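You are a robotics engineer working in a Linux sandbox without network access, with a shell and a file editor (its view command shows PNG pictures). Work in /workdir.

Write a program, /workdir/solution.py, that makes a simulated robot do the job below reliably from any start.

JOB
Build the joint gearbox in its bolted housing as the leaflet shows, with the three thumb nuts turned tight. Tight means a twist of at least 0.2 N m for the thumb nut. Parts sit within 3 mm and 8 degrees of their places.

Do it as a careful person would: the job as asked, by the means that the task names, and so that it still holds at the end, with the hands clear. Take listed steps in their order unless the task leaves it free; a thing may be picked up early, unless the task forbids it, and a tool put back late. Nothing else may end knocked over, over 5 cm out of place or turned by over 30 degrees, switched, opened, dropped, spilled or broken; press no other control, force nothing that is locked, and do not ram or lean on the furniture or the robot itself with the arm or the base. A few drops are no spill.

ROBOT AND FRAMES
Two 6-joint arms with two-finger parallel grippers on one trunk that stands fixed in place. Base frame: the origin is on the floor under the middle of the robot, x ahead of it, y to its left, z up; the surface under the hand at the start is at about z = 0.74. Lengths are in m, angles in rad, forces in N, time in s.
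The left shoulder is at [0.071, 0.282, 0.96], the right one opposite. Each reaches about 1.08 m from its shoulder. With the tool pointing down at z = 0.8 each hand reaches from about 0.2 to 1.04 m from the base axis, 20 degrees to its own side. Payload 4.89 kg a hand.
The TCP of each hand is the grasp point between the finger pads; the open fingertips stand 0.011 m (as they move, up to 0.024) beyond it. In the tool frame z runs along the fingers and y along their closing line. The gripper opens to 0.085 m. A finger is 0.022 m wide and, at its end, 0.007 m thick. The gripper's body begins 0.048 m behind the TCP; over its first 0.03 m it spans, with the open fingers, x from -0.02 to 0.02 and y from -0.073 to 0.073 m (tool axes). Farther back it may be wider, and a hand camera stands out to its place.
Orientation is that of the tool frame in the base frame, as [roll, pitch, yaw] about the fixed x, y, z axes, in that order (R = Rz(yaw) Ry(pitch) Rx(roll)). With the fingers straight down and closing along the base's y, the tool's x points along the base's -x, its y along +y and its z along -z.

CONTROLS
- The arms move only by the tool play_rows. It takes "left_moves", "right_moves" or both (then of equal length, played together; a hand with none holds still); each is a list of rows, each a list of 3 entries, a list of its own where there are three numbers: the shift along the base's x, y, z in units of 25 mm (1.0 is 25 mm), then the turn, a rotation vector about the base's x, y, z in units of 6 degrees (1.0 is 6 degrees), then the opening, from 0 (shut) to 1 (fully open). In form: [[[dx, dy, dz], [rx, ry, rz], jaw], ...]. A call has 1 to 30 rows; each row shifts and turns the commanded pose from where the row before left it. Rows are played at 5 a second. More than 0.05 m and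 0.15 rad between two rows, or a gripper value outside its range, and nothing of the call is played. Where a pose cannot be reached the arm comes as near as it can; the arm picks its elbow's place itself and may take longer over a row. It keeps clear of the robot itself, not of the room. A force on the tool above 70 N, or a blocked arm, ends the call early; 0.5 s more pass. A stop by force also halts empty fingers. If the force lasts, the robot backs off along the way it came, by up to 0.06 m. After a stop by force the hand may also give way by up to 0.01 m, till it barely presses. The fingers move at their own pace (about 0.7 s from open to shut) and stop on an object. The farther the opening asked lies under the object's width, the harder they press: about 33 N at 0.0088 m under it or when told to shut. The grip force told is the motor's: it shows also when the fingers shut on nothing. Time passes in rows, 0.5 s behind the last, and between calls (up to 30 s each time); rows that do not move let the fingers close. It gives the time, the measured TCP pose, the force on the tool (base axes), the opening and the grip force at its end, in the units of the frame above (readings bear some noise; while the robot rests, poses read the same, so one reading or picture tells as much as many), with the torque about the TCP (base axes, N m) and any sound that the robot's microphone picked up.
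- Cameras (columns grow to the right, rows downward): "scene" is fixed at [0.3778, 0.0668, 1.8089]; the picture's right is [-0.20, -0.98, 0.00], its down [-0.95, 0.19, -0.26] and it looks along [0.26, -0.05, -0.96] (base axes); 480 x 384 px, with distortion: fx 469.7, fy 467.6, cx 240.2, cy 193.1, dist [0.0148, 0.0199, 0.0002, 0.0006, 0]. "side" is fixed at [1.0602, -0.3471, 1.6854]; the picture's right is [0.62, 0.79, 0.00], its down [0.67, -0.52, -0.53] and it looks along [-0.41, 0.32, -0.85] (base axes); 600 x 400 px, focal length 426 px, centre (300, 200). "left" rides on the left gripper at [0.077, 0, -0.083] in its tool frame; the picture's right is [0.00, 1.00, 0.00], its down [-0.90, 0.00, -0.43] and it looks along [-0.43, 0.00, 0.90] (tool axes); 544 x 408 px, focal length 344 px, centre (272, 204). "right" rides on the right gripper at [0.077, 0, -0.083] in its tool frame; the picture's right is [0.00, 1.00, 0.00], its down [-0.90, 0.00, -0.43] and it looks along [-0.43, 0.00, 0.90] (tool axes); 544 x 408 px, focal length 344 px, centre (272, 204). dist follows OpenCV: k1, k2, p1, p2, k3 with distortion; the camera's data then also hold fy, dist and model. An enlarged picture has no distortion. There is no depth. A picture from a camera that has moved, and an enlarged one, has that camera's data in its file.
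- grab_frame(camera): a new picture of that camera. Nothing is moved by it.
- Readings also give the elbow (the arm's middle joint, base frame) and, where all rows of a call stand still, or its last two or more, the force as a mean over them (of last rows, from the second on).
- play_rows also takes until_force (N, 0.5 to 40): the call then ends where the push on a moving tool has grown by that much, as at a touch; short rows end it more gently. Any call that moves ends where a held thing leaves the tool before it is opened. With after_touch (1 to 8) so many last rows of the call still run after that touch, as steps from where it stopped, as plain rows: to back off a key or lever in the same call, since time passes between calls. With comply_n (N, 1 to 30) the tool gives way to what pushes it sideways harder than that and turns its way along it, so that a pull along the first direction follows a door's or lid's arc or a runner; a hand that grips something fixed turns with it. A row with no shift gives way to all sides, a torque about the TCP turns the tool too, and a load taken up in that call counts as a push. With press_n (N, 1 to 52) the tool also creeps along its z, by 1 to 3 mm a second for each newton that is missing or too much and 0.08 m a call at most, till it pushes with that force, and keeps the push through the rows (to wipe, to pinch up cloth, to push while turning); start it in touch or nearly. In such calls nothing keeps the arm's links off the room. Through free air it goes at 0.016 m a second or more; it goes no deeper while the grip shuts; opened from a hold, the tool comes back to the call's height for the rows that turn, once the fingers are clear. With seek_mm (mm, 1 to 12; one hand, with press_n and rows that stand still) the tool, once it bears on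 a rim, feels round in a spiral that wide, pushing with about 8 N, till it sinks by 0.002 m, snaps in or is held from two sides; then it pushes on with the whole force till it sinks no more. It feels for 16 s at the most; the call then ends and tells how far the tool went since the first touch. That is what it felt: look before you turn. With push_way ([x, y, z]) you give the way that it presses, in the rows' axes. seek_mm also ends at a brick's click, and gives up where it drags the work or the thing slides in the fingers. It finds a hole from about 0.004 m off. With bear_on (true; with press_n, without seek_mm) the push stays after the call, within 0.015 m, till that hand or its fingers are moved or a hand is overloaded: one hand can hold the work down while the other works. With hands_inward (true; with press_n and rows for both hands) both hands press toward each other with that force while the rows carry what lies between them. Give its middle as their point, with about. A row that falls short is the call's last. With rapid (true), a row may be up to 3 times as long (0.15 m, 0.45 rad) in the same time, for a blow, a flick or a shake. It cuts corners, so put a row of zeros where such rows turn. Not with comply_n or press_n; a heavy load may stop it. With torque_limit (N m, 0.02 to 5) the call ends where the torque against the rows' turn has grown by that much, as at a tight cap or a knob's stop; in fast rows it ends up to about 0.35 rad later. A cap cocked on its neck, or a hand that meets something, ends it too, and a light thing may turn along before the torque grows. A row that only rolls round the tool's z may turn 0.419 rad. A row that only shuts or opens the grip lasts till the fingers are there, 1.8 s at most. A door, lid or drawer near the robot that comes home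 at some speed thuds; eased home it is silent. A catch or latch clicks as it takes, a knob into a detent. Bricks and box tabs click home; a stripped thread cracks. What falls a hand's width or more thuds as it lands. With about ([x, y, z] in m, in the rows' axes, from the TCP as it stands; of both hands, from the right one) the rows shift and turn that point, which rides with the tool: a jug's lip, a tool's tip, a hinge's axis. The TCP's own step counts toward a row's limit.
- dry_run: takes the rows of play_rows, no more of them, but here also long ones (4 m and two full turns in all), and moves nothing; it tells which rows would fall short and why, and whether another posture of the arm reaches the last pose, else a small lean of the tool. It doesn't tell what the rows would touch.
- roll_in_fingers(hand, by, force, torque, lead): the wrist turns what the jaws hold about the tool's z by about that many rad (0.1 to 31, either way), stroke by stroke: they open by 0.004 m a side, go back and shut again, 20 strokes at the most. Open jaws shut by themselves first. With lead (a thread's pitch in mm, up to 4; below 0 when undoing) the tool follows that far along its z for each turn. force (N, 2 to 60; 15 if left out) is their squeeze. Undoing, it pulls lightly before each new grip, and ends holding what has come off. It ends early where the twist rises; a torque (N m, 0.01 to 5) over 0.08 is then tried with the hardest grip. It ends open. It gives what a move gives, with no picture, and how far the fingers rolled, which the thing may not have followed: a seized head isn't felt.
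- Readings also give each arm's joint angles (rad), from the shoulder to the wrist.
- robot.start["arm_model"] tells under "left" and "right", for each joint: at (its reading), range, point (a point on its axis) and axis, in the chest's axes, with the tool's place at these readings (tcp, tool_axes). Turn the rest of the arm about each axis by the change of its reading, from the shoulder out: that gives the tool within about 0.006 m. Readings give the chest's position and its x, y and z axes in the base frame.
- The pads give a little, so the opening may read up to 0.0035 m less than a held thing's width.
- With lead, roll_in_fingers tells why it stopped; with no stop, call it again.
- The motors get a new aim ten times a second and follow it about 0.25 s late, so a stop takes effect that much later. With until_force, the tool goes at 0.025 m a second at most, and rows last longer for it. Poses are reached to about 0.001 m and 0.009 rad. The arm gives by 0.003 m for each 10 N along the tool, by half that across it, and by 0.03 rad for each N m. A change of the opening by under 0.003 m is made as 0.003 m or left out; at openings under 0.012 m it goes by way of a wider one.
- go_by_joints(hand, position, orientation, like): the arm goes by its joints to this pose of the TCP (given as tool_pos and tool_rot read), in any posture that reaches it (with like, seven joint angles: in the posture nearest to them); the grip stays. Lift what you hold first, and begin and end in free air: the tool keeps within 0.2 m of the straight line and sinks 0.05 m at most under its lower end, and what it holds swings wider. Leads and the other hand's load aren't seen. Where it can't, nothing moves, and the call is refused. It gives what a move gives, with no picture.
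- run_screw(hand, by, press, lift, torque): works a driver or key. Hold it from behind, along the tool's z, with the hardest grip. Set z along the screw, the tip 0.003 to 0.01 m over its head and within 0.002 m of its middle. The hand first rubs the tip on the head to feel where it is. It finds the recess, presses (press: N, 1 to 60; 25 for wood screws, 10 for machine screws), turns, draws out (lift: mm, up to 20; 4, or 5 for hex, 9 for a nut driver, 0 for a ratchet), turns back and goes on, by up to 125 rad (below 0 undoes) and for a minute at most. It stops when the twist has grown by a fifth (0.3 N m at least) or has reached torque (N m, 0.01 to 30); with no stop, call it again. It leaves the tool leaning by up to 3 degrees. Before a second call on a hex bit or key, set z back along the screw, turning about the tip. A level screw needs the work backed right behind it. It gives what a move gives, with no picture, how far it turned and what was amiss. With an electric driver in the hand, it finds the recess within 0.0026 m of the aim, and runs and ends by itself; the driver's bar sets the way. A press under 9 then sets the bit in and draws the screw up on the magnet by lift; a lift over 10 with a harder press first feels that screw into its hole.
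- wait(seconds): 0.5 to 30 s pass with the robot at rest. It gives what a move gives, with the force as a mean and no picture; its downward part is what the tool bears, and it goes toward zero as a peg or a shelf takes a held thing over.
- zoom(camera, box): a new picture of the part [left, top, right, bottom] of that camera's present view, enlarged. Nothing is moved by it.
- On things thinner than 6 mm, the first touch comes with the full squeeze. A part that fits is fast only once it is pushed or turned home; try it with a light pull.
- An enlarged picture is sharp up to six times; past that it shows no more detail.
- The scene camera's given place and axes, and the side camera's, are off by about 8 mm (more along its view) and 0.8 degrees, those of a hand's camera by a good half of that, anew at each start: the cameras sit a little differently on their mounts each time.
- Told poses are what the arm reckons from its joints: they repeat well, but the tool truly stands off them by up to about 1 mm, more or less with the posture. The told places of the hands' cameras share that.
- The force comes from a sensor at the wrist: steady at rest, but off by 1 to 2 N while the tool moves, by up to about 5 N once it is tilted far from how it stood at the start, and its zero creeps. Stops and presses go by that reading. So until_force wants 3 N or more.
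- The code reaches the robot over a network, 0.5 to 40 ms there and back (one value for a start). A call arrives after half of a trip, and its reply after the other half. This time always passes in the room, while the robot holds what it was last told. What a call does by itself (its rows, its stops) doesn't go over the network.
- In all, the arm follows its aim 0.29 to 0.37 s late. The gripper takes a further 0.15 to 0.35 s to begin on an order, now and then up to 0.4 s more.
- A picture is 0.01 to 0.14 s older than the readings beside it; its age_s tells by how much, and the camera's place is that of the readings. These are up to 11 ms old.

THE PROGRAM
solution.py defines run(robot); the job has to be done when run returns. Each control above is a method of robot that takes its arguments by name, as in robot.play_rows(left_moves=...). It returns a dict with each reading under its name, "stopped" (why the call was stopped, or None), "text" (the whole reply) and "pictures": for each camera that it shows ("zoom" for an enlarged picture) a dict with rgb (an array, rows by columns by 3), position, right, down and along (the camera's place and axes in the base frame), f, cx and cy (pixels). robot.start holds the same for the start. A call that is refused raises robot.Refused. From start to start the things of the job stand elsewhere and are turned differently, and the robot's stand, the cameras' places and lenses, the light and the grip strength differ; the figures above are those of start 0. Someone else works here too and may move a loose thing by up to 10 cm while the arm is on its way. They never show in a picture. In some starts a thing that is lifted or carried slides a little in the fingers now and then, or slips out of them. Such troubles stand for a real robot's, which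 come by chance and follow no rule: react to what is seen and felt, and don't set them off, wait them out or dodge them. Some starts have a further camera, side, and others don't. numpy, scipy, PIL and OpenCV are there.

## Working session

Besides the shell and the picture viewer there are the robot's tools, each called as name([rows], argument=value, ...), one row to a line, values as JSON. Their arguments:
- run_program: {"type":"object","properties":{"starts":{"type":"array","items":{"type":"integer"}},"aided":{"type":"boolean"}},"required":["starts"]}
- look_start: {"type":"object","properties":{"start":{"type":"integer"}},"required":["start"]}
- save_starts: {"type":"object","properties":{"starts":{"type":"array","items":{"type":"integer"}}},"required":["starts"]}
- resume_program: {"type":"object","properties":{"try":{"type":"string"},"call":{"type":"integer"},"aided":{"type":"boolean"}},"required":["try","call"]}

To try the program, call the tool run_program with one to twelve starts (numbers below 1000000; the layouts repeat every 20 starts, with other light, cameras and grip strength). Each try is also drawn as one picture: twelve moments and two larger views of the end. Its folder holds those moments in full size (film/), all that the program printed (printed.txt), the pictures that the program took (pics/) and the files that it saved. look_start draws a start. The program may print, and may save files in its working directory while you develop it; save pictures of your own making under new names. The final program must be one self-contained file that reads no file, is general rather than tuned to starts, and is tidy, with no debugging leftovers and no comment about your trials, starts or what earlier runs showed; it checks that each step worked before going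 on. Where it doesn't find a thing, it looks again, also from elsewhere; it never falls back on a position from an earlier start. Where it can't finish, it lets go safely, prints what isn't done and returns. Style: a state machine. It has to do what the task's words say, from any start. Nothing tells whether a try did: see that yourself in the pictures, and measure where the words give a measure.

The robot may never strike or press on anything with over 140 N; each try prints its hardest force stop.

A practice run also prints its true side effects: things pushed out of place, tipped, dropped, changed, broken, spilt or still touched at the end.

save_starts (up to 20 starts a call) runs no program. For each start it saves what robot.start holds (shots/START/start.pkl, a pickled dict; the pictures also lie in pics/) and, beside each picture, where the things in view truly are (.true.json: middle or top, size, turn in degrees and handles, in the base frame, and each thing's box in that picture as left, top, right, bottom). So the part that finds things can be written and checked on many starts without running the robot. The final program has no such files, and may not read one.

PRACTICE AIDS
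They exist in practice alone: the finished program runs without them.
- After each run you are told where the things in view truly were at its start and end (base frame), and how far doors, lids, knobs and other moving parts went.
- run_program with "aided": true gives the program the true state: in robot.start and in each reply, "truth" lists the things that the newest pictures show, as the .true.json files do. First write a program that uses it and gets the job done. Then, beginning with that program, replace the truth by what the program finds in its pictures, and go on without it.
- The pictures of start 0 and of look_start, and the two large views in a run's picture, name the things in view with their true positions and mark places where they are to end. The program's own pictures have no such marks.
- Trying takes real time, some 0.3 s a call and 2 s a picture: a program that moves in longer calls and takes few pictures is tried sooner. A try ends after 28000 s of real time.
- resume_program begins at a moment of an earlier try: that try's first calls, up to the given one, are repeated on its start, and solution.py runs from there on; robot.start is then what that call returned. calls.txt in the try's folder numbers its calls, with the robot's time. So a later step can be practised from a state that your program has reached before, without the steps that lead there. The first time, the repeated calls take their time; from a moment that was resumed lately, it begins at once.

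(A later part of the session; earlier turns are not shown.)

```bash
cd /workdir && ls -la . src dev runs && wc -l src/* dev/*
```

```text
.:
total 68
drwxr-xr-x  9 agent agent  4096 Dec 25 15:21 .
drwxr-xr-x 22 root  root   4096 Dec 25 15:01 ..
drwxr-xr-x  2 agent agent  4096 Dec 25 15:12 data
drwxr-xr-x  2 agent agent  4096 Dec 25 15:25 dev
drwxr-xr-x  2 agent agent  4096 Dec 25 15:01 pics
drwxr-xr-x 13 agent agent  4096 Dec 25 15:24 runs
drwxr-xr-x 22 agent agent  4096 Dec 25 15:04 shots
-rw-r--r--  1 agent agent 30026 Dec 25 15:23 solution.py
drwxr-xr-x  2 agent agent  4096 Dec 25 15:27 src
drwxr-xr-x  3 agent agent  4096 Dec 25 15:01 start0

dev:
total 28
drwxr-xr-x 2 agent agent 4096 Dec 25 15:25 .
drwxr-xr-x 9 agent agent 4096 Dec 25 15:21 ..
-rw-r--r-- 1 agent agent 2066 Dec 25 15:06 base.py
-rw-r--r-- 1 agent agent 1718 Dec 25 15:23 collect.py
-rw-r--r-- 1 agent agent  517 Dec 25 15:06 mont.py
-rw-r--r-- 1 agent agent 1336 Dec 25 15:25 util.py
-rw-r--r-- 1 agent agent 2960 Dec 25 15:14 v0.py

runs:
total 52
drwxr-xr-x 13 agent agent 4096 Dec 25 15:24 .
drwxr-xr-x  9 agent agent 4096 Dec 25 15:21 ..
drwxr-xr-x  4 agent agent 4096 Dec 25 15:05 002_start0
drwxr-xr-x  4 agent agent 4096 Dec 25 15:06 003_start0
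drwxr-xr-x  4 agent agent 4096 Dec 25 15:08 004_start0
drwxr-xr-x  4 agent agent 4096 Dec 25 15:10 005_start0
drwxr-xr-x  4 agent agent 4096 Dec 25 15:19 006_start0
drwxr-xr-x  4 agent agent 4096 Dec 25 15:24 007_start0
drwxr-xr-x  4 agent agent 4096 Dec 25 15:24 007_start12
drwxr-xr-x  4 agent agent 4096 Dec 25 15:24 007_start13
drwxr-xr-x  4 agent agent 4096 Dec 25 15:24 007_start3
drwxr-xr-x  4 agent agent 4096 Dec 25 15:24 007_start8
drwxr-xr-x  4 agent agent 4096 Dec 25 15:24 007_start9

src:
total 60
drwxr-xr-x 2 agent agent  4096 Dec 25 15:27 .
drwxr-xr-x 9 agent agent  4096 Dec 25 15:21 ..
-rw-r--r-- 1 agent agent  2223 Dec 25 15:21 10_geometry.py
-rw-r--r-- 1 agent agent  1142 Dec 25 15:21 15_hand.py
-rw-r--r-- 1 agent agent  7117 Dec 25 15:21 20_shapes.py
-rw-r--r-- 1 agent agent  8301 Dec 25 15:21 30_vision.py
-rw-r--r-- 1 agent agent  5709 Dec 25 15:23 40_arm.py
-rw-r--r-- 1 agent agent  3816 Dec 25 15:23 50_housing.py
-rw-r--r-- 1 agent agent 10030 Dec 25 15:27 60_parts.py
   91 src/10_geometry.py
   26 src/15_hand.py
  139 src/20_shapes.py
  173 src/30_vision.py
  131 src/40_arm.py
   70 src/50_housing.py
  188 src/60_parts.py
   34 dev/base.py
   27 dev/collect.py
   11 dev/mont.py
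   28 dev/util.py
   53 dev/v0.py
  971 total
```

```bash
cd /workdir && cat src/10_geometry.py src/15_hand.py src/20_shapes.py
```

```text
"""Builds the joint gearbox: ring pins, cam, lobed disc, output flange, spacers, cover and thumb nuts.

Lengths are in m, angles in rad and poses are 4 x 4 matrices, unless a name or a comment says mm.
"""
import math
from functools import cached_property

import cv2
import numpy as np
from scipy import ndimage
from scipy.spatial.transform import Rotation

MM = 0.001
DEG = math.pi / 180
UP = np.array([0.0, 0.0, 1.0])


class Trouble(Exception):
    """A step cannot be finished."""


# ---------------------------------------------------------------- geometry

def rotation(vector):
    return Rotation.from_rotvec(np.array(vector, float)).as_matrix()


def frame(position=(0, 0, 0), axes=None):
    pose = np.eye(4)
    pose[:3, 3] = position
    if axes is not None:
        pose[:3, :3] = axes
    return pose


def upright(position, yaw=0.0):
    return frame(position, rotation(UP * yaw))


def apply(pose, points):
    return np.asarray(points) @ pose[:3, :3].T + pose[:3, 3]


def inverse(pose):
    return frame(-pose[:3, :3].T @ pose[:3, 3], pose[:3, :3].T)


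def shifted(pose, shift):
    return frame(pose[:3, 3] + shift, pose[:3, :3])


def nudged(pose, step):
    """The pose shifted by step[:3] and turned about its own origin by step[3:]."""
    return frame(pose[:3, 3] + step[:3], rotation(step[3:]) @ pose[:3, :3])


def difference(a, b):
    """The step that nudges b to a."""
    return np.r_[a[:3, 3] - b[:3, 3], Rotation.from_matrix(a[:3, :3] @ b[:3, :3].T).as_rotvec()]


def yaw_of(pose):
    return math.atan2(pose[1, 0] - pose[0, 1], pose[0, 0] + pose[1, 1])


def wrap(angle, period=2 * math.pi):
    return (angle + period / 2) % period - period / 2


def polar(radius, angle, z=0.0):
    return np.array([radius * math.cos(angle), radius * math.sin(angle), z])


def unit(vectors):
    return vectors / np.maximum(np.linalg.norm(vectors, axis=-1, keepdims=True), 1e-12)


def apart(a, b):
    """Distance seen from above."""
    return math.hypot(a[0] - b[0], a[1] - b[1])


def steps(reach, step):
    n = int(round(reach / step))
    return np.arange(-n, n + 1) * step


def grid(xs, ys=(0.0,), zs=(0.0,)):
    return np.stack(np.meshgrid(xs, ys, zs, indexing="ij"), -1).reshape(-1, 3)


# ---------------------------------------------------------------- the hand

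FULL_WIDTH = 0.085
CAMERA_LEAN = 25.52 * DEG
MOUNT = frame((0.07675, 0, -0.0831), rotation((0, -CAMERA_LEAN, 0)) @ rotation(UP * math.pi / 2))


def tool_axes(yaw, tilt=0.0):
    """Fingers down. At yaw 0 the camera is on the robot's side; a tilt swings the fingers toward the camera."""
    return rotation(UP * yaw) @ np.diag([-1.0, 1.0, -1.0]) @ rotation((0, tilt, 0))


def tip_reach(width):
    """How far the fingertips stand beyond the TCP."""
    return math.sqrt(0.0572 ** 2 - (width / 2 - 0.0052) ** 2) - 0.0328


def finger_boxes(width):
    """Pads, their backs and the links behind them, as low and high corners in the tool's frame."""
    tip, gap, boxes = tip_reach(width), width / 2, []
    for x, y0, y1, z0, z1 in ((11, 0, 7, 38, 0), (8, 7, 13.5, 42, 6), (15, 1, 29, 62, 41), (20, 3, 45, 85, 62)):
        low, high = np.array([-x * MM, gap + y0 * MM, tip - z0 * MM]), np.array([x * MM, gap + y1 * MM, tip - z1 * MM])
        boxes += [(low, high), (np.array([low[0], -high[1], low[2]]), np.array([high[0], -low[1], high[2]]))]
    return boxes


# ---------------------------------------------------------------- shapes of the things (mm)

def circle(radius, z, centre=(0, 0), span=(0, 360), count=None):
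    """An edge as rows of point and tangent."""
    count = count or int(np.clip(radius * (span[1] - span[0]) / 60, 16, 80))
    a = np.linspace(span[0], span[1], count, endpoint=False) * DEG
    c, s, zero = np.cos(a), np.sin(a), np.zeros(count)
    return np.c_[centre[0] + radius * c, centre[1] + radius * s, zero + z, -s, c, zero]


def circles(number, pitch, radius, z, first=0.0, count=None):
    return np.vstack([circle(radius, z, polar(pitch, (first + 360 * k / number) * DEG), count=count)
                      for k in range(number)])


def line(a, b, count):
    a, b = np.array(a, float), np.array(b, float)
    return np.c_[a + (np.arange(count)[:, None] + 0.5) / count * (b - a), np.tile(unit(b - a), (count, 1))]


def polygon(corners, z, count):
    return np.vstack([line((*a, z), (*b, z), count) for a, b in zip(corners, corners[1:] + corners[:1])])


def square(half, z, count):
    return polygon([(half, half), (-half, half), (-half, -half), (half, -half)], z, count)


def dee(radius, flat, z, x=0.0):
    """A circle with a flat on its -x side."""
    end, half = 180 - math.acos(flat / radius) / DEG, math.sqrt(radius ** 2 - flat ** 2)
    return np.vstack([circle(radius, z, (x, 0), (-end, end)), line((x - flat, half, z), (x - flat, -half, z), 20)])


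def cycloid(z):
    """The outline of the lobed disc: the path of the ring pins, less their radius."""
    t = np.linspace(0, 2 * math.pi, 128, endpoint=False)
    path = 48 * np.exp(1j * t) - 3 * np.exp(9j * t)
    tangent = 1j * (48 * np.exp(1j * t) - 27 * np.exp(9j * t))
    tangent /= np.abs(tangent)
    edge = path + 6.2j * tangent
    return np.c_[edge.real, edge.imag, 0 * t + z, tangent.real, tangent.imag, 0 * t]


class Shape:
    """The edges of a thing whose origin is the middle of its foot.

    profile: (radius, height) corners of the turned body, which hides edges; rings: round edges about the axis;
    walls: (radius, from, to) of cylinders; marks: the edges that tell how the thing is turned;
    folds: how often they repeat in a turn.
    """
    CELL = 0.2 * MM

    def __init__(self, profile=None, rings=(), walls=(), marks=(), folds=0):
        scale = np.array([MM, MM, MM, 1, 1, 1])
        self.rings = np.vstack([np.zeros((0, 6))] + [circle(r, z) for r, z in rings]) * scale
        self.marks = np.vstack([np.zeros((0, 6))] + list(marks)) * scale
        self.walls = np.array(walls, float).reshape(-1, 3) * MM
        self.folds = folds
        self.solid = None
        if profile:
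            cells = np.round(np.array(profile) * MM / self.CELL).astype(np.int32) + 1
            solid = cv2.fillPoly(np.zeros(cells.max(0)[::-1] + 2, np.uint8), [cells], 1)
            solid[:, 0] = solid[:, 1]
            self.solid = cv2.erode(solid, np.ones((3, 3), np.uint8)) > 0
            self.radius, self.height = np.max(profile, 0) * MM

    def hides(self, points):
        rows = np.clip(np.round(points[..., 2] / self.CELL) + 1, 0, self.solid.shape[0] - 1)
        columns = np.clip(np.round(np.hypot(points[..., 0], points[..., 1]) / self.CELL) + 1,
                          0, self.solid.shape[1] - 1)
        return self.solid[rows.astype(int), columns.astype(int)]

    def edges(self, pose, view, marks=True):
        """Points and tangents of the edges that the view shows of the thing at this pose."""
        eye = apply(inverse(pose), view.eye)
        rows = [self.rings, self.marks] if marks else [self.rings]
        for radius, low, high in self.walls:
            if math.hypot(eye[0], eye[1]) > 1.5 * radius:
                for side in (-1, 1):
                    angle = math.atan2(eye[1], eye[0]) + side * math.acos(radius / math.hypot(eye[0], eye[1]))
                    count = int(np.clip((high - low) / MM, 6, 24))
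                    rows.append(line(polar(radius, angle, low), polar(radius, angle, high), count))
        rows = np.vstack(rows)
        rays = rows[:, None, :3] + unit(eye - rows[:, :3])[:, None] * np.geomspace(0.6 * MM, 0.07, 36)[:, None]
        if self.solid is not None:
            rows = rows[~self.hides(rays).any(1)]
        points, tangents = apply(pose, rows[:, :3]), rows[:, 3:] @ pose[:3, :3].T
        shown = view.shows(points)
        return points[shown], tangents[shown]


RING_RADIUS, STUD_RADIUS, DECK, STUD_TOP, PLATE_HALF, PLATE_TOP = 48 * MM, 69 * MM, 32 * MM, 75 * MM, 91 * MM, 12 * MM

HOUSING = Shape(
    profile=[(0, 0), (81, 0), (81, 30.5), (0, 30.5)], rings=[(81, 31.4)], folds=1,
    marks=[circles(9, 48, 6.15, 31, count=24), circles(9, 48, 7.1, 32, count=16),
           polygon([(59, 2), (68, 2), (68, 6), (77.5, 0), (68, -6), (68, -2), (59, -2)], 32, 6)])
RACK = Shape(folds=4, marks=[square(55, 16, 24)] + [circle(7, 16, (x, y), count=16)
                                                    for x in (-35, 0, 35) for y in (-35, 0, 35)])
PIN = Shape(
    profile=[(0, 0), (4.8, 0), (6, 1.2), (6, 38.6), (4.8, 39.8), (0, 39.8)],
    rings=[(4.8, 39.8), (6, 38.6), (6, 1.2), (4.8, 0)], walls=[(6, 2, 38)])
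CAM = Shape(
    profile=[(0, 0), (11.9, 0), (12.5, 0.6), (12.5, 19.4), (11.9, 20), (0, 20)], folds=1,
    rings=[(11.8, 20), (12.5, 19.4), (12.5, 0.6)], walls=[(12.5, 1, 19)],
    marks=[dee(7.1, 4.5, 20, -3), dee(6.15, 3.65, 20, -3)])
DISC = Shape(
    profile=[(12.7, 0), (38, 0), (38, 8), (17, 8), (17, 19), (13.7, 19), (12.7, 18)], folds=8,
    rings=[(17, 18.8), (13.75, 19), (12.7, 18)], marks=[cycloid(8.5), circles(8, 25.5, 7.3, 8.6, 22.5, 20)])
FLANGE = Shape(
    profile=[(0, 18), (33, 18), (33, 23.5), (16, 24), (16, 46.8), (14.8, 48), (0, 48)], folds=8,
    rings=[(14.8, 48), (16, 46.8), (32.8, 23.7), (33, 18)], walls=[(16, 25, 46)],
    marks=[circles(8, 11, 1.45, 48, count=12)])
SPACER = Shape(
    profile=[(4.2, 0), (8.5, 0), (9, 0.5), (9, 27.5), (8.5, 28), (4.2, 28), (3.3, 27.1), (3.3, 0.9)],
    rings=[(9, 27.6), (4.2, 28), (3.3, 27.1), (9, 0.4), (4.2, 0)], walls=[(9, 1, 27)])
COVER = Shape(
    profile=[(16.3, 0), (55, 0), (55, 6), (24, 6), (24, 17), (17.3, 17), (16.3, 16)], folds=3,
    rings=[(24, 17), (17.3, 17), (55.5, 5.8)],
    marks=[circles(3, 69, 3.6, 6, 60, 20)] + [circle(10.3, 5.8, polar(69, a * DEG), (a - 75, a + 75), 20)
                                             for a in (60, 180, 300)])
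NUT = Shape(
    profile=[(4.2, 0), (13.2, 0), (13.2, 12), (4.2, 12), (3.3, 11.1), (3.3, 0.9)],
    rings=[(13.2, 12), (4.25, 12), (3.35, 11.1), (13.2, 0), (4.25, 0)], walls=[(13.2, 1, 11)])

LEAFLET_HALF, LEAFLET_LENGTH, LEAFLET_SLOPE = 210 * MM, 297 * MM, 60 * DEG


def leaflet_line(y0, up0, y1, up1, count):
    along = np.array([math.cos(LEAFLET_SLOPE), 0, math.sin(LEAFLET_SLOPE)])
    return line(along * up0 + (0, y0, 0), along * up1 + (0, y1, 0), count)


LEAFLET = Shape(folds=1, marks=[leaflet_line(-202, up, 202, up, 40) for up in (0, 8, 92, 176, 260)]
                + [leaflet_line(y, 8, y, 260, 30) for y in (-210, -202, 0, 202, 210)]
                + [leaflet_line(y, 92, y, 260, 20) for y in (-101, 101)])
```

```bash
cd /workdir && cat src/30_vision.py src/40_arm.py
```

```text
# ---------------------------------------------------------------- seeing

def sample(image, pixels):
    shape = pixels.shape[:-1]
    flat = np.clip(pixels, -1e4, 1e4).astype(np.float32).reshape(-1, 2)
    size = len(flat)
    flat = np.resize(flat, (size // 1000 + 1, 1000, 2))
    values = cv2.remap(image, flat, None, cv2.INTER_LINEAR)
    return values.reshape(-1, *image.shape[2:])[:size].reshape(*shape, *image.shape[2:])


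def camera_pose(picture):
    axes = np.c_[picture["right"], picture["down"], picture["along"]]
    return frame(picture["position"], Rotation.from_matrix(axes).as_matrix())


class View:
    """A picture with the pose of its camera and, for a hand camera, of the fingers in front of it."""

    def __init__(self, picture, camera, tool=None, width=0.0):
        self.rgb = np.asarray(picture["rgb"], np.float32)
        self.camera, self.tool, self.width = camera, tool, width
        self.focal = np.array([picture["f"], picture.get("fy", picture["f"])])
        self.centre = np.array([picture["cx"], picture["cy"]]) - 0.5
        self.distortion = picture.get("dist")
        self.fields = {}

    @property
    def eye(self):
        return self.camera[:3, 3]

    def project(self, points):
        local = (points - self.eye) @ self.camera[:3, :3]
        flat = local[..., :2] / np.maximum(local[..., 2:], 1e-3)
        if self.distortion is not None:
            square_radius = np.minimum((flat ** 2).sum(-1, keepdims=True), 1.0)
            flat = flat * (1 + self.distortion[0] * square_radius + self.distortion[1] * square_radius ** 2)
        return flat * self.focal + self.centre

    def on_plane(self, pixel, z):
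        ray = self.camera[:3, :3] @ np.r_[(np.asarray(pixel) - self.centre) / self.focal, 1.0]
        return self.eye + ray * (z - self.eye[2]) / ray[2]

    def pixel_size(self, point):
        return float((point - self.eye) @ self.camera[:3, 2] / self.focal[0])

    def shows(self, points):
        pixels = self.project(points)
        shown = (pixels > 2).all(-1) & (pixels < np.array(self.rgb.shape[1::-1]) - 3).all(-1)
        if self.tool is not None:
            to_tool = inverse(self.tool)
            eye = apply(to_tool, self.eye)
            rays = apply(to_tool, points) - eye
            rays = np.where(np.abs(rays) < 1e-9, 1e-9, rays)
            for low, high in finger_boxes(self.width):
                a, b = (low - eye) / rays, (high - eye) / rays
                enter, leave = np.minimum(a, b).max(-1), np.maximum(a, b).min(-1)
                shown &= ~((enter < leave) & (enter < 0.995) & (leave > 0))
        return shown

    def colour(self, points):
        return sample(self.rgb, self.project(points))

    @cached_property
    def tone(self):
        return cv2.GaussianBlur(np.sqrt(self.rgb + 5), (0, 0), 1.0)

    @cached_property
    def gradient(self):
        """Each pixel's edge as a vector at twice its angle, so that either polarity counts alike; and the noise."""
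        gx, gy = (cv2.Sobel(self.tone, cv2.CV_32F, dx, 1 - dx, scale=0.125) for dx in (1, 0))
        doubled = np.dstack([(gx * gx - gy * gy).sum(2), (2 * gx * gy).sum(2)])
        strength = np.sqrt(np.linalg.norm(doubled, axis=2)) + 1e-6
        noise = float(np.median(strength)) + 0.01
        weight = strength ** 2 / (strength ** 2 + (5 * noise) ** 2)
        return doubled * (weight / strength ** 2)[..., None], noise

    def edge_field(self, blur):
        key = round(blur * 2) / 2
        if key not in self.fields:
            field = self.gradient[0]
            self.fields[key] = cv2.GaussianBlur(field, (0, 0), key) * math.hypot(1, key / 2) if key else field
        return self.fields[key]


def scores(view, shape, pose, shifts, blur, marks=True):
    """How well the picture's edges agree with the shape at each shift from the pose."""
    points, tangents = shape.edges(pose, view, marks)
    if len(points) < 12:
        return np.zeros(len(shifts))
    direction = unit(view.project(points + 1e-4 * tangents) - view.project(points))
    doubled = np.c_[direction[:, 1] ** 2 - direction[:, 0] ** 2, -2 * direction[:, 0] * direction[:, 1]]
    field = view.edge_field(blur / view.pixel_size(pose[:3, 3]))
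    found = sample(field, view.project(points + shifts[:, None]))
    return (found * doubled).sum((1, 2)) / max(len(points), 60)


def search(views, shape, poses, shifts, blur, marks=True):
    """The best of all the poses at all the shifts, and its score."""
    table = np.array([sum(scores(view, shape, pose, shifts, blur, marks) for view in views) for pose in poses])
    i, j = np.unravel_index(table.argmax(), table.shape)
    return shifted(poses[i], shifts[j]), float(table[i, j])


def spins(pose, angles):
    return [pose @ upright((0, 0, 0), angle) for angle in angles]


def find_edges(view, points, tangents, reach):
    """Looks for an edge across each point. Gives the direction across, where it lies and whether there is one."""
    across = unit(np.cross(tangents, points - view.eye))
    pixel = view.pixel_size(points.mean(0))
    offsets = steps(max(reach, 1.2 * pixel) + pixel, pixel / 2)
    profile = sample(view.tone, view.project(points[:, None] + offsets[:, None] * across[:, None]))
    slope, offsets = np.linalg.norm(profile[:, 2:] - profile[:, :-2], axis=2), offsets[2:-2]
    before, here, after = slope[:, :-2], slope[:, 1:-1], slope[:, 2:]
    merit = np.where((here >= after) & (here > before), here, 0) * np.exp(-(offsets / offsets[-1]) ** 2)
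    row, best = np.arange(len(points)), merit.argmax(1)
    a, b, c = before[row, best], here[row, best], after[row, best]
    offset = offsets[best] + np.clip(0.5 * (a - c) / np.minimum(a - 2 * b + c, -1e-6), -1, 1) * pixel / 2
    found = (merit[row, best] > 0) & (b > 3 * view.gradient[1])
    return across, points + offset[:, None] * across, found


def robust_weights(residuals, scale):
    return 1 / (1 + (residuals / scale) ** 2) / scale ** 2


def refine(view, shape, pose, slack, reaches=(0.5 * MM, 0.35 * MM, 0.25 * MM), prior=None):
    """Fits the pose to the picture's edges; slack is how far each of its six numbers may be from the prior.

    Gives the pose and the share of the shape's edges that the picture bears out.
    """
    prior = pose if prior is None else prior
    stiffness, support = np.diag(10 / np.square(slack)), 0.0
    for reach in reaches:
        points, tangents = shape.edges(pose, view)
        if len(points) < 12:
            return pose, 0.0
        across, seen, found = find_edges(view, points, tangents, reach)
        local, scale = apply(inverse(pose), points), max(reach / 3, view.pixel_size(pose[:3, 3]) / 2)
        for _ in range(4):
            points = apply(pose, local)
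            residuals = (across * (seen - points)).sum(1)
            jacobian = np.c_[across, np.cross(points - pose[:3, 3], across)]
            weighted = jacobian.T * (robust_weights(residuals, scale) * found)
            pull = weighted @ residuals + stiffness @ difference(prior, pose)
            pose = nudged(pose, np.linalg.solve(weighted @ jacobian + stiffness, pull))
        support = float(np.mean(found & (np.abs(residuals) < max(0.2 * MM, 1.6 * scale))))
    return pose, support


FIXED = 1e-6
ON_TABLE = np.array([0.01, 0.01, FIXED, FIXED, FIXED, 0.1])
FREE = np.array([0.01, 0.01, 0.01, 0.1, 0.1, 0.1])


def fit_upright(view, shape, guess, reach):
    """Finds a thing that stands within reach of the guess, however it is turned."""
    step = max(0.6 * MM, reach / 30)
    pose, _ = search([view], shape, [guess], grid(steps(reach, step), steps(reach, step)), 0.8 * step, False)
    near = grid(steps(1.2 * step, 0.3 * step), steps(1.2 * step, 0.3 * step))
    pose, _ = search([view], shape, [pose], near, 0.3 * step, False)
    if shape.folds:
        size = np.linalg.norm(shape.marks[:, :2], axis=1).mean()
        turn = min(4 * DEG, 0.6 * MM / size)
        pose, _ = search([view], shape, spins(pose, np.arange(0, 2 * math.pi / shape.folds, turn)),
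                         grid(steps(0.5 * MM, 0.5 * MM), steps(0.5 * MM, 0.5 * MM)), 0.4 * MM)
        pose, _ = search([view], shape, spins(pose, steps(turn, turn / 3)),
                         grid(steps(0.6 * MM, 0.2 * MM), steps(0.6 * MM, 0.2 * MM)), 0.15 * MM)
    return refine(view, shape, pose, ON_TABLE)


# ---------------------------------------------------------------- moving

ROW_SHIFT, ROW_TURN = 0.025, 6 * DEG
WRIST_LIMIT = 2.8


class Arm:
    """One arm with its gripper and hand camera. Its poses are in its own reckoning of the base frame."""

    def __init__(self, robot, name, readings):
        self.robot, self.name, self.readings = robot, name, readings
        self.side = 1 if name == "left" else -1
        self.base = np.array(robot.start["arm_model"][name]["point"][0])
        self.mount = MOUNT
        self.bias, self.pictures = np.zeros(3), 0
        self.housing = None
        self.aim = self.pose
        self.opening = min(self.width, FULL_WIDTH)

    @property
    def pose(self):
        axes = Rotation.from_euler("xyz", self.readings[self.name + "_tool_rot"]).as_matrix()
        return frame(self.readings[self.name + "_tool_pos"] - self.bias, axes)

    @property
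    def width(self):
        return self.readings[self.name + "_width"]

    @property
    def force(self):
        return np.array(self.readings.get(self.name + "_mean force", self.readings[self.name + "_force"]))

    def call(self, control, **arguments):
        reply = getattr(self.robot, control)(**arguments)
        self.readings.update(reply)
        return reply

    def bearing(self, point):
        """The tool's yaw at which the wrist is in the middle of its range."""
        offset = math.asin(min(1.0, 0.127 / apart(point, self.base)))
        return math.atan2(point[1] - self.base[1], point[0] - self.base[0]) + self.side * offset

    def yaw(self, pose):
        middle = self.bearing(pose[:3, 3])
        return middle + wrap(yaw_of(pose[:3, :3] @ tool_axes(0)) - middle)

    def reaches(self, pose):
        point = pose[:3, 3]
        return 0.27 < apart(point, self.base) < 0.97 and abs(self.yaw(pose) - self.bearing(point)) < WRIST_LIMIT

    def between(self, start, end, stride):
        """Poses from start to end, turning the way that keeps the wrist within its range."""
        yaws = self.yaw(start), self.yaw(end)
        leans = [rotation(-UP * yaw) @ pose[:3, :3] for yaw, pose in zip(yaws, (start, end))]
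        lean = Rotation.from_matrix(leans[1] @ leans[0].T).as_rotvec()
        shift = end[:3, 3] - start[:3, 3]
        turn = math.hypot(abs(yaws[1] - yaws[0]) + abs(lean[2]), math.hypot(lean[0], lean[1]))
        count = max(1, math.ceil(max(np.linalg.norm(shift) / stride, turn / 0.14) - 1e-6))
        return [frame(start[:3, 3] + shift * t,
                      rotation(UP * (yaws[0] + (yaws[1] - yaws[0]) * t)) @ rotation(lean * t) @ leans[0])
                for t in np.arange(1, count + 1) / count]

    def play(self, poses, **options):
        """Plays one row for each pose. Gives why the arm was stopped, or None."""
        rows = []
        for pose in poses:
            step = difference(pose, self.aim)
            rows.append([(step[:3] / ROW_SHIFT).tolist(), (step[3:] / ROW_TURN).tolist(), self.opening / FULL_WIDTH])
            self.aim = pose
        for first in range(0, len(rows), 30):
            reply = self.call("play_rows", **{self.name + "_moves": rows[first:first + 30]}, **options)
            if reply["stopped"]:
                self.aim = self.pose
                return reply["stopped"]
        return None

    def move(self, *goals, stride=0.045, rest=0, **options):
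        poses, start = [], self.aim
        for goal in goals:
            poses += self.between(start, goal, stride)
            start = goal
        return self.play(poses + [start] * rest, **options)

    def settle(self, goal, within=0.6 * MM):
        """Makes up for what the arm misses of the goal sideways."""
        for _ in range(3):
            error = difference(goal, self.pose)
            wrong = np.abs(error) > (within, within, 1.0 * MM, 0.0065, 0.0065, 0.0065)
            if not wrong.any():
                break
            self.aim = nudged(goal, -error * wrong)
            self.move(goal, rest=1)

    def set_jaws(self, opening):
        self.opening = float(np.clip(opening, 0, FULL_WIDTH))
        return self.play([self.aim])

    def view(self, picture):
        tool = camera_pose(picture) @ inverse(MOUNT)
        self.pictures += 1
        self.bias = self.bias + (self.pose[:3, 3] - tool[:3, 3]) / min(self.pictures, 6)
        return View(picture, tool @ self.mount, tool, self.width)

    def look(self):
        return self.view(self.robot.grab_frame(camera=self.name)["pictures"][self.name])

    def look_at(self, points):
        """An enlarged picture that just holds the points, as far as the camera sees them."""
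        whole = self.robot.start["pictures"][self.name]
        size = np.array(whole["rgb"].shape[1::-1])
        local = apply(inverse(self.pose @ self.mount), points)
        pixels = np.clip(local[:, :2] / local[:, 2:] * whole["f"] + (whole["cx"], whole["cy"]), 0, size)
        low, high = pixels.min(0), pixels.max(0)
        extent = size * max(1 / 6, ((high - low) / size).max())
        corner = np.clip((low + high - extent) / 2, 0, size - extent)
        box = [int(round(value)) for value in (*corner, *(corner + extent))]
        return self.view(self.robot.zoom(camera=self.name, box=box)["pictures"]["zoom"])


def hull(pose, radius, low, high):
    """Points on a cylinder about the pose's z."""
    return apply(pose, [polar(radius, a, z) for a in np.arange(12) * 30 * DEG for z in (low, high)])


def looking_at(point, distance, yaw=0.0, tilt=CAMERA_LEAN):
    """The tool's pose that has the point in the middle of the camera's picture."""
    axes = tool_axes(yaw, tilt)
    return frame(point - axes @ (MOUNT[:3, 3] + distance * MOUNT[:3, 2]), axes)
```

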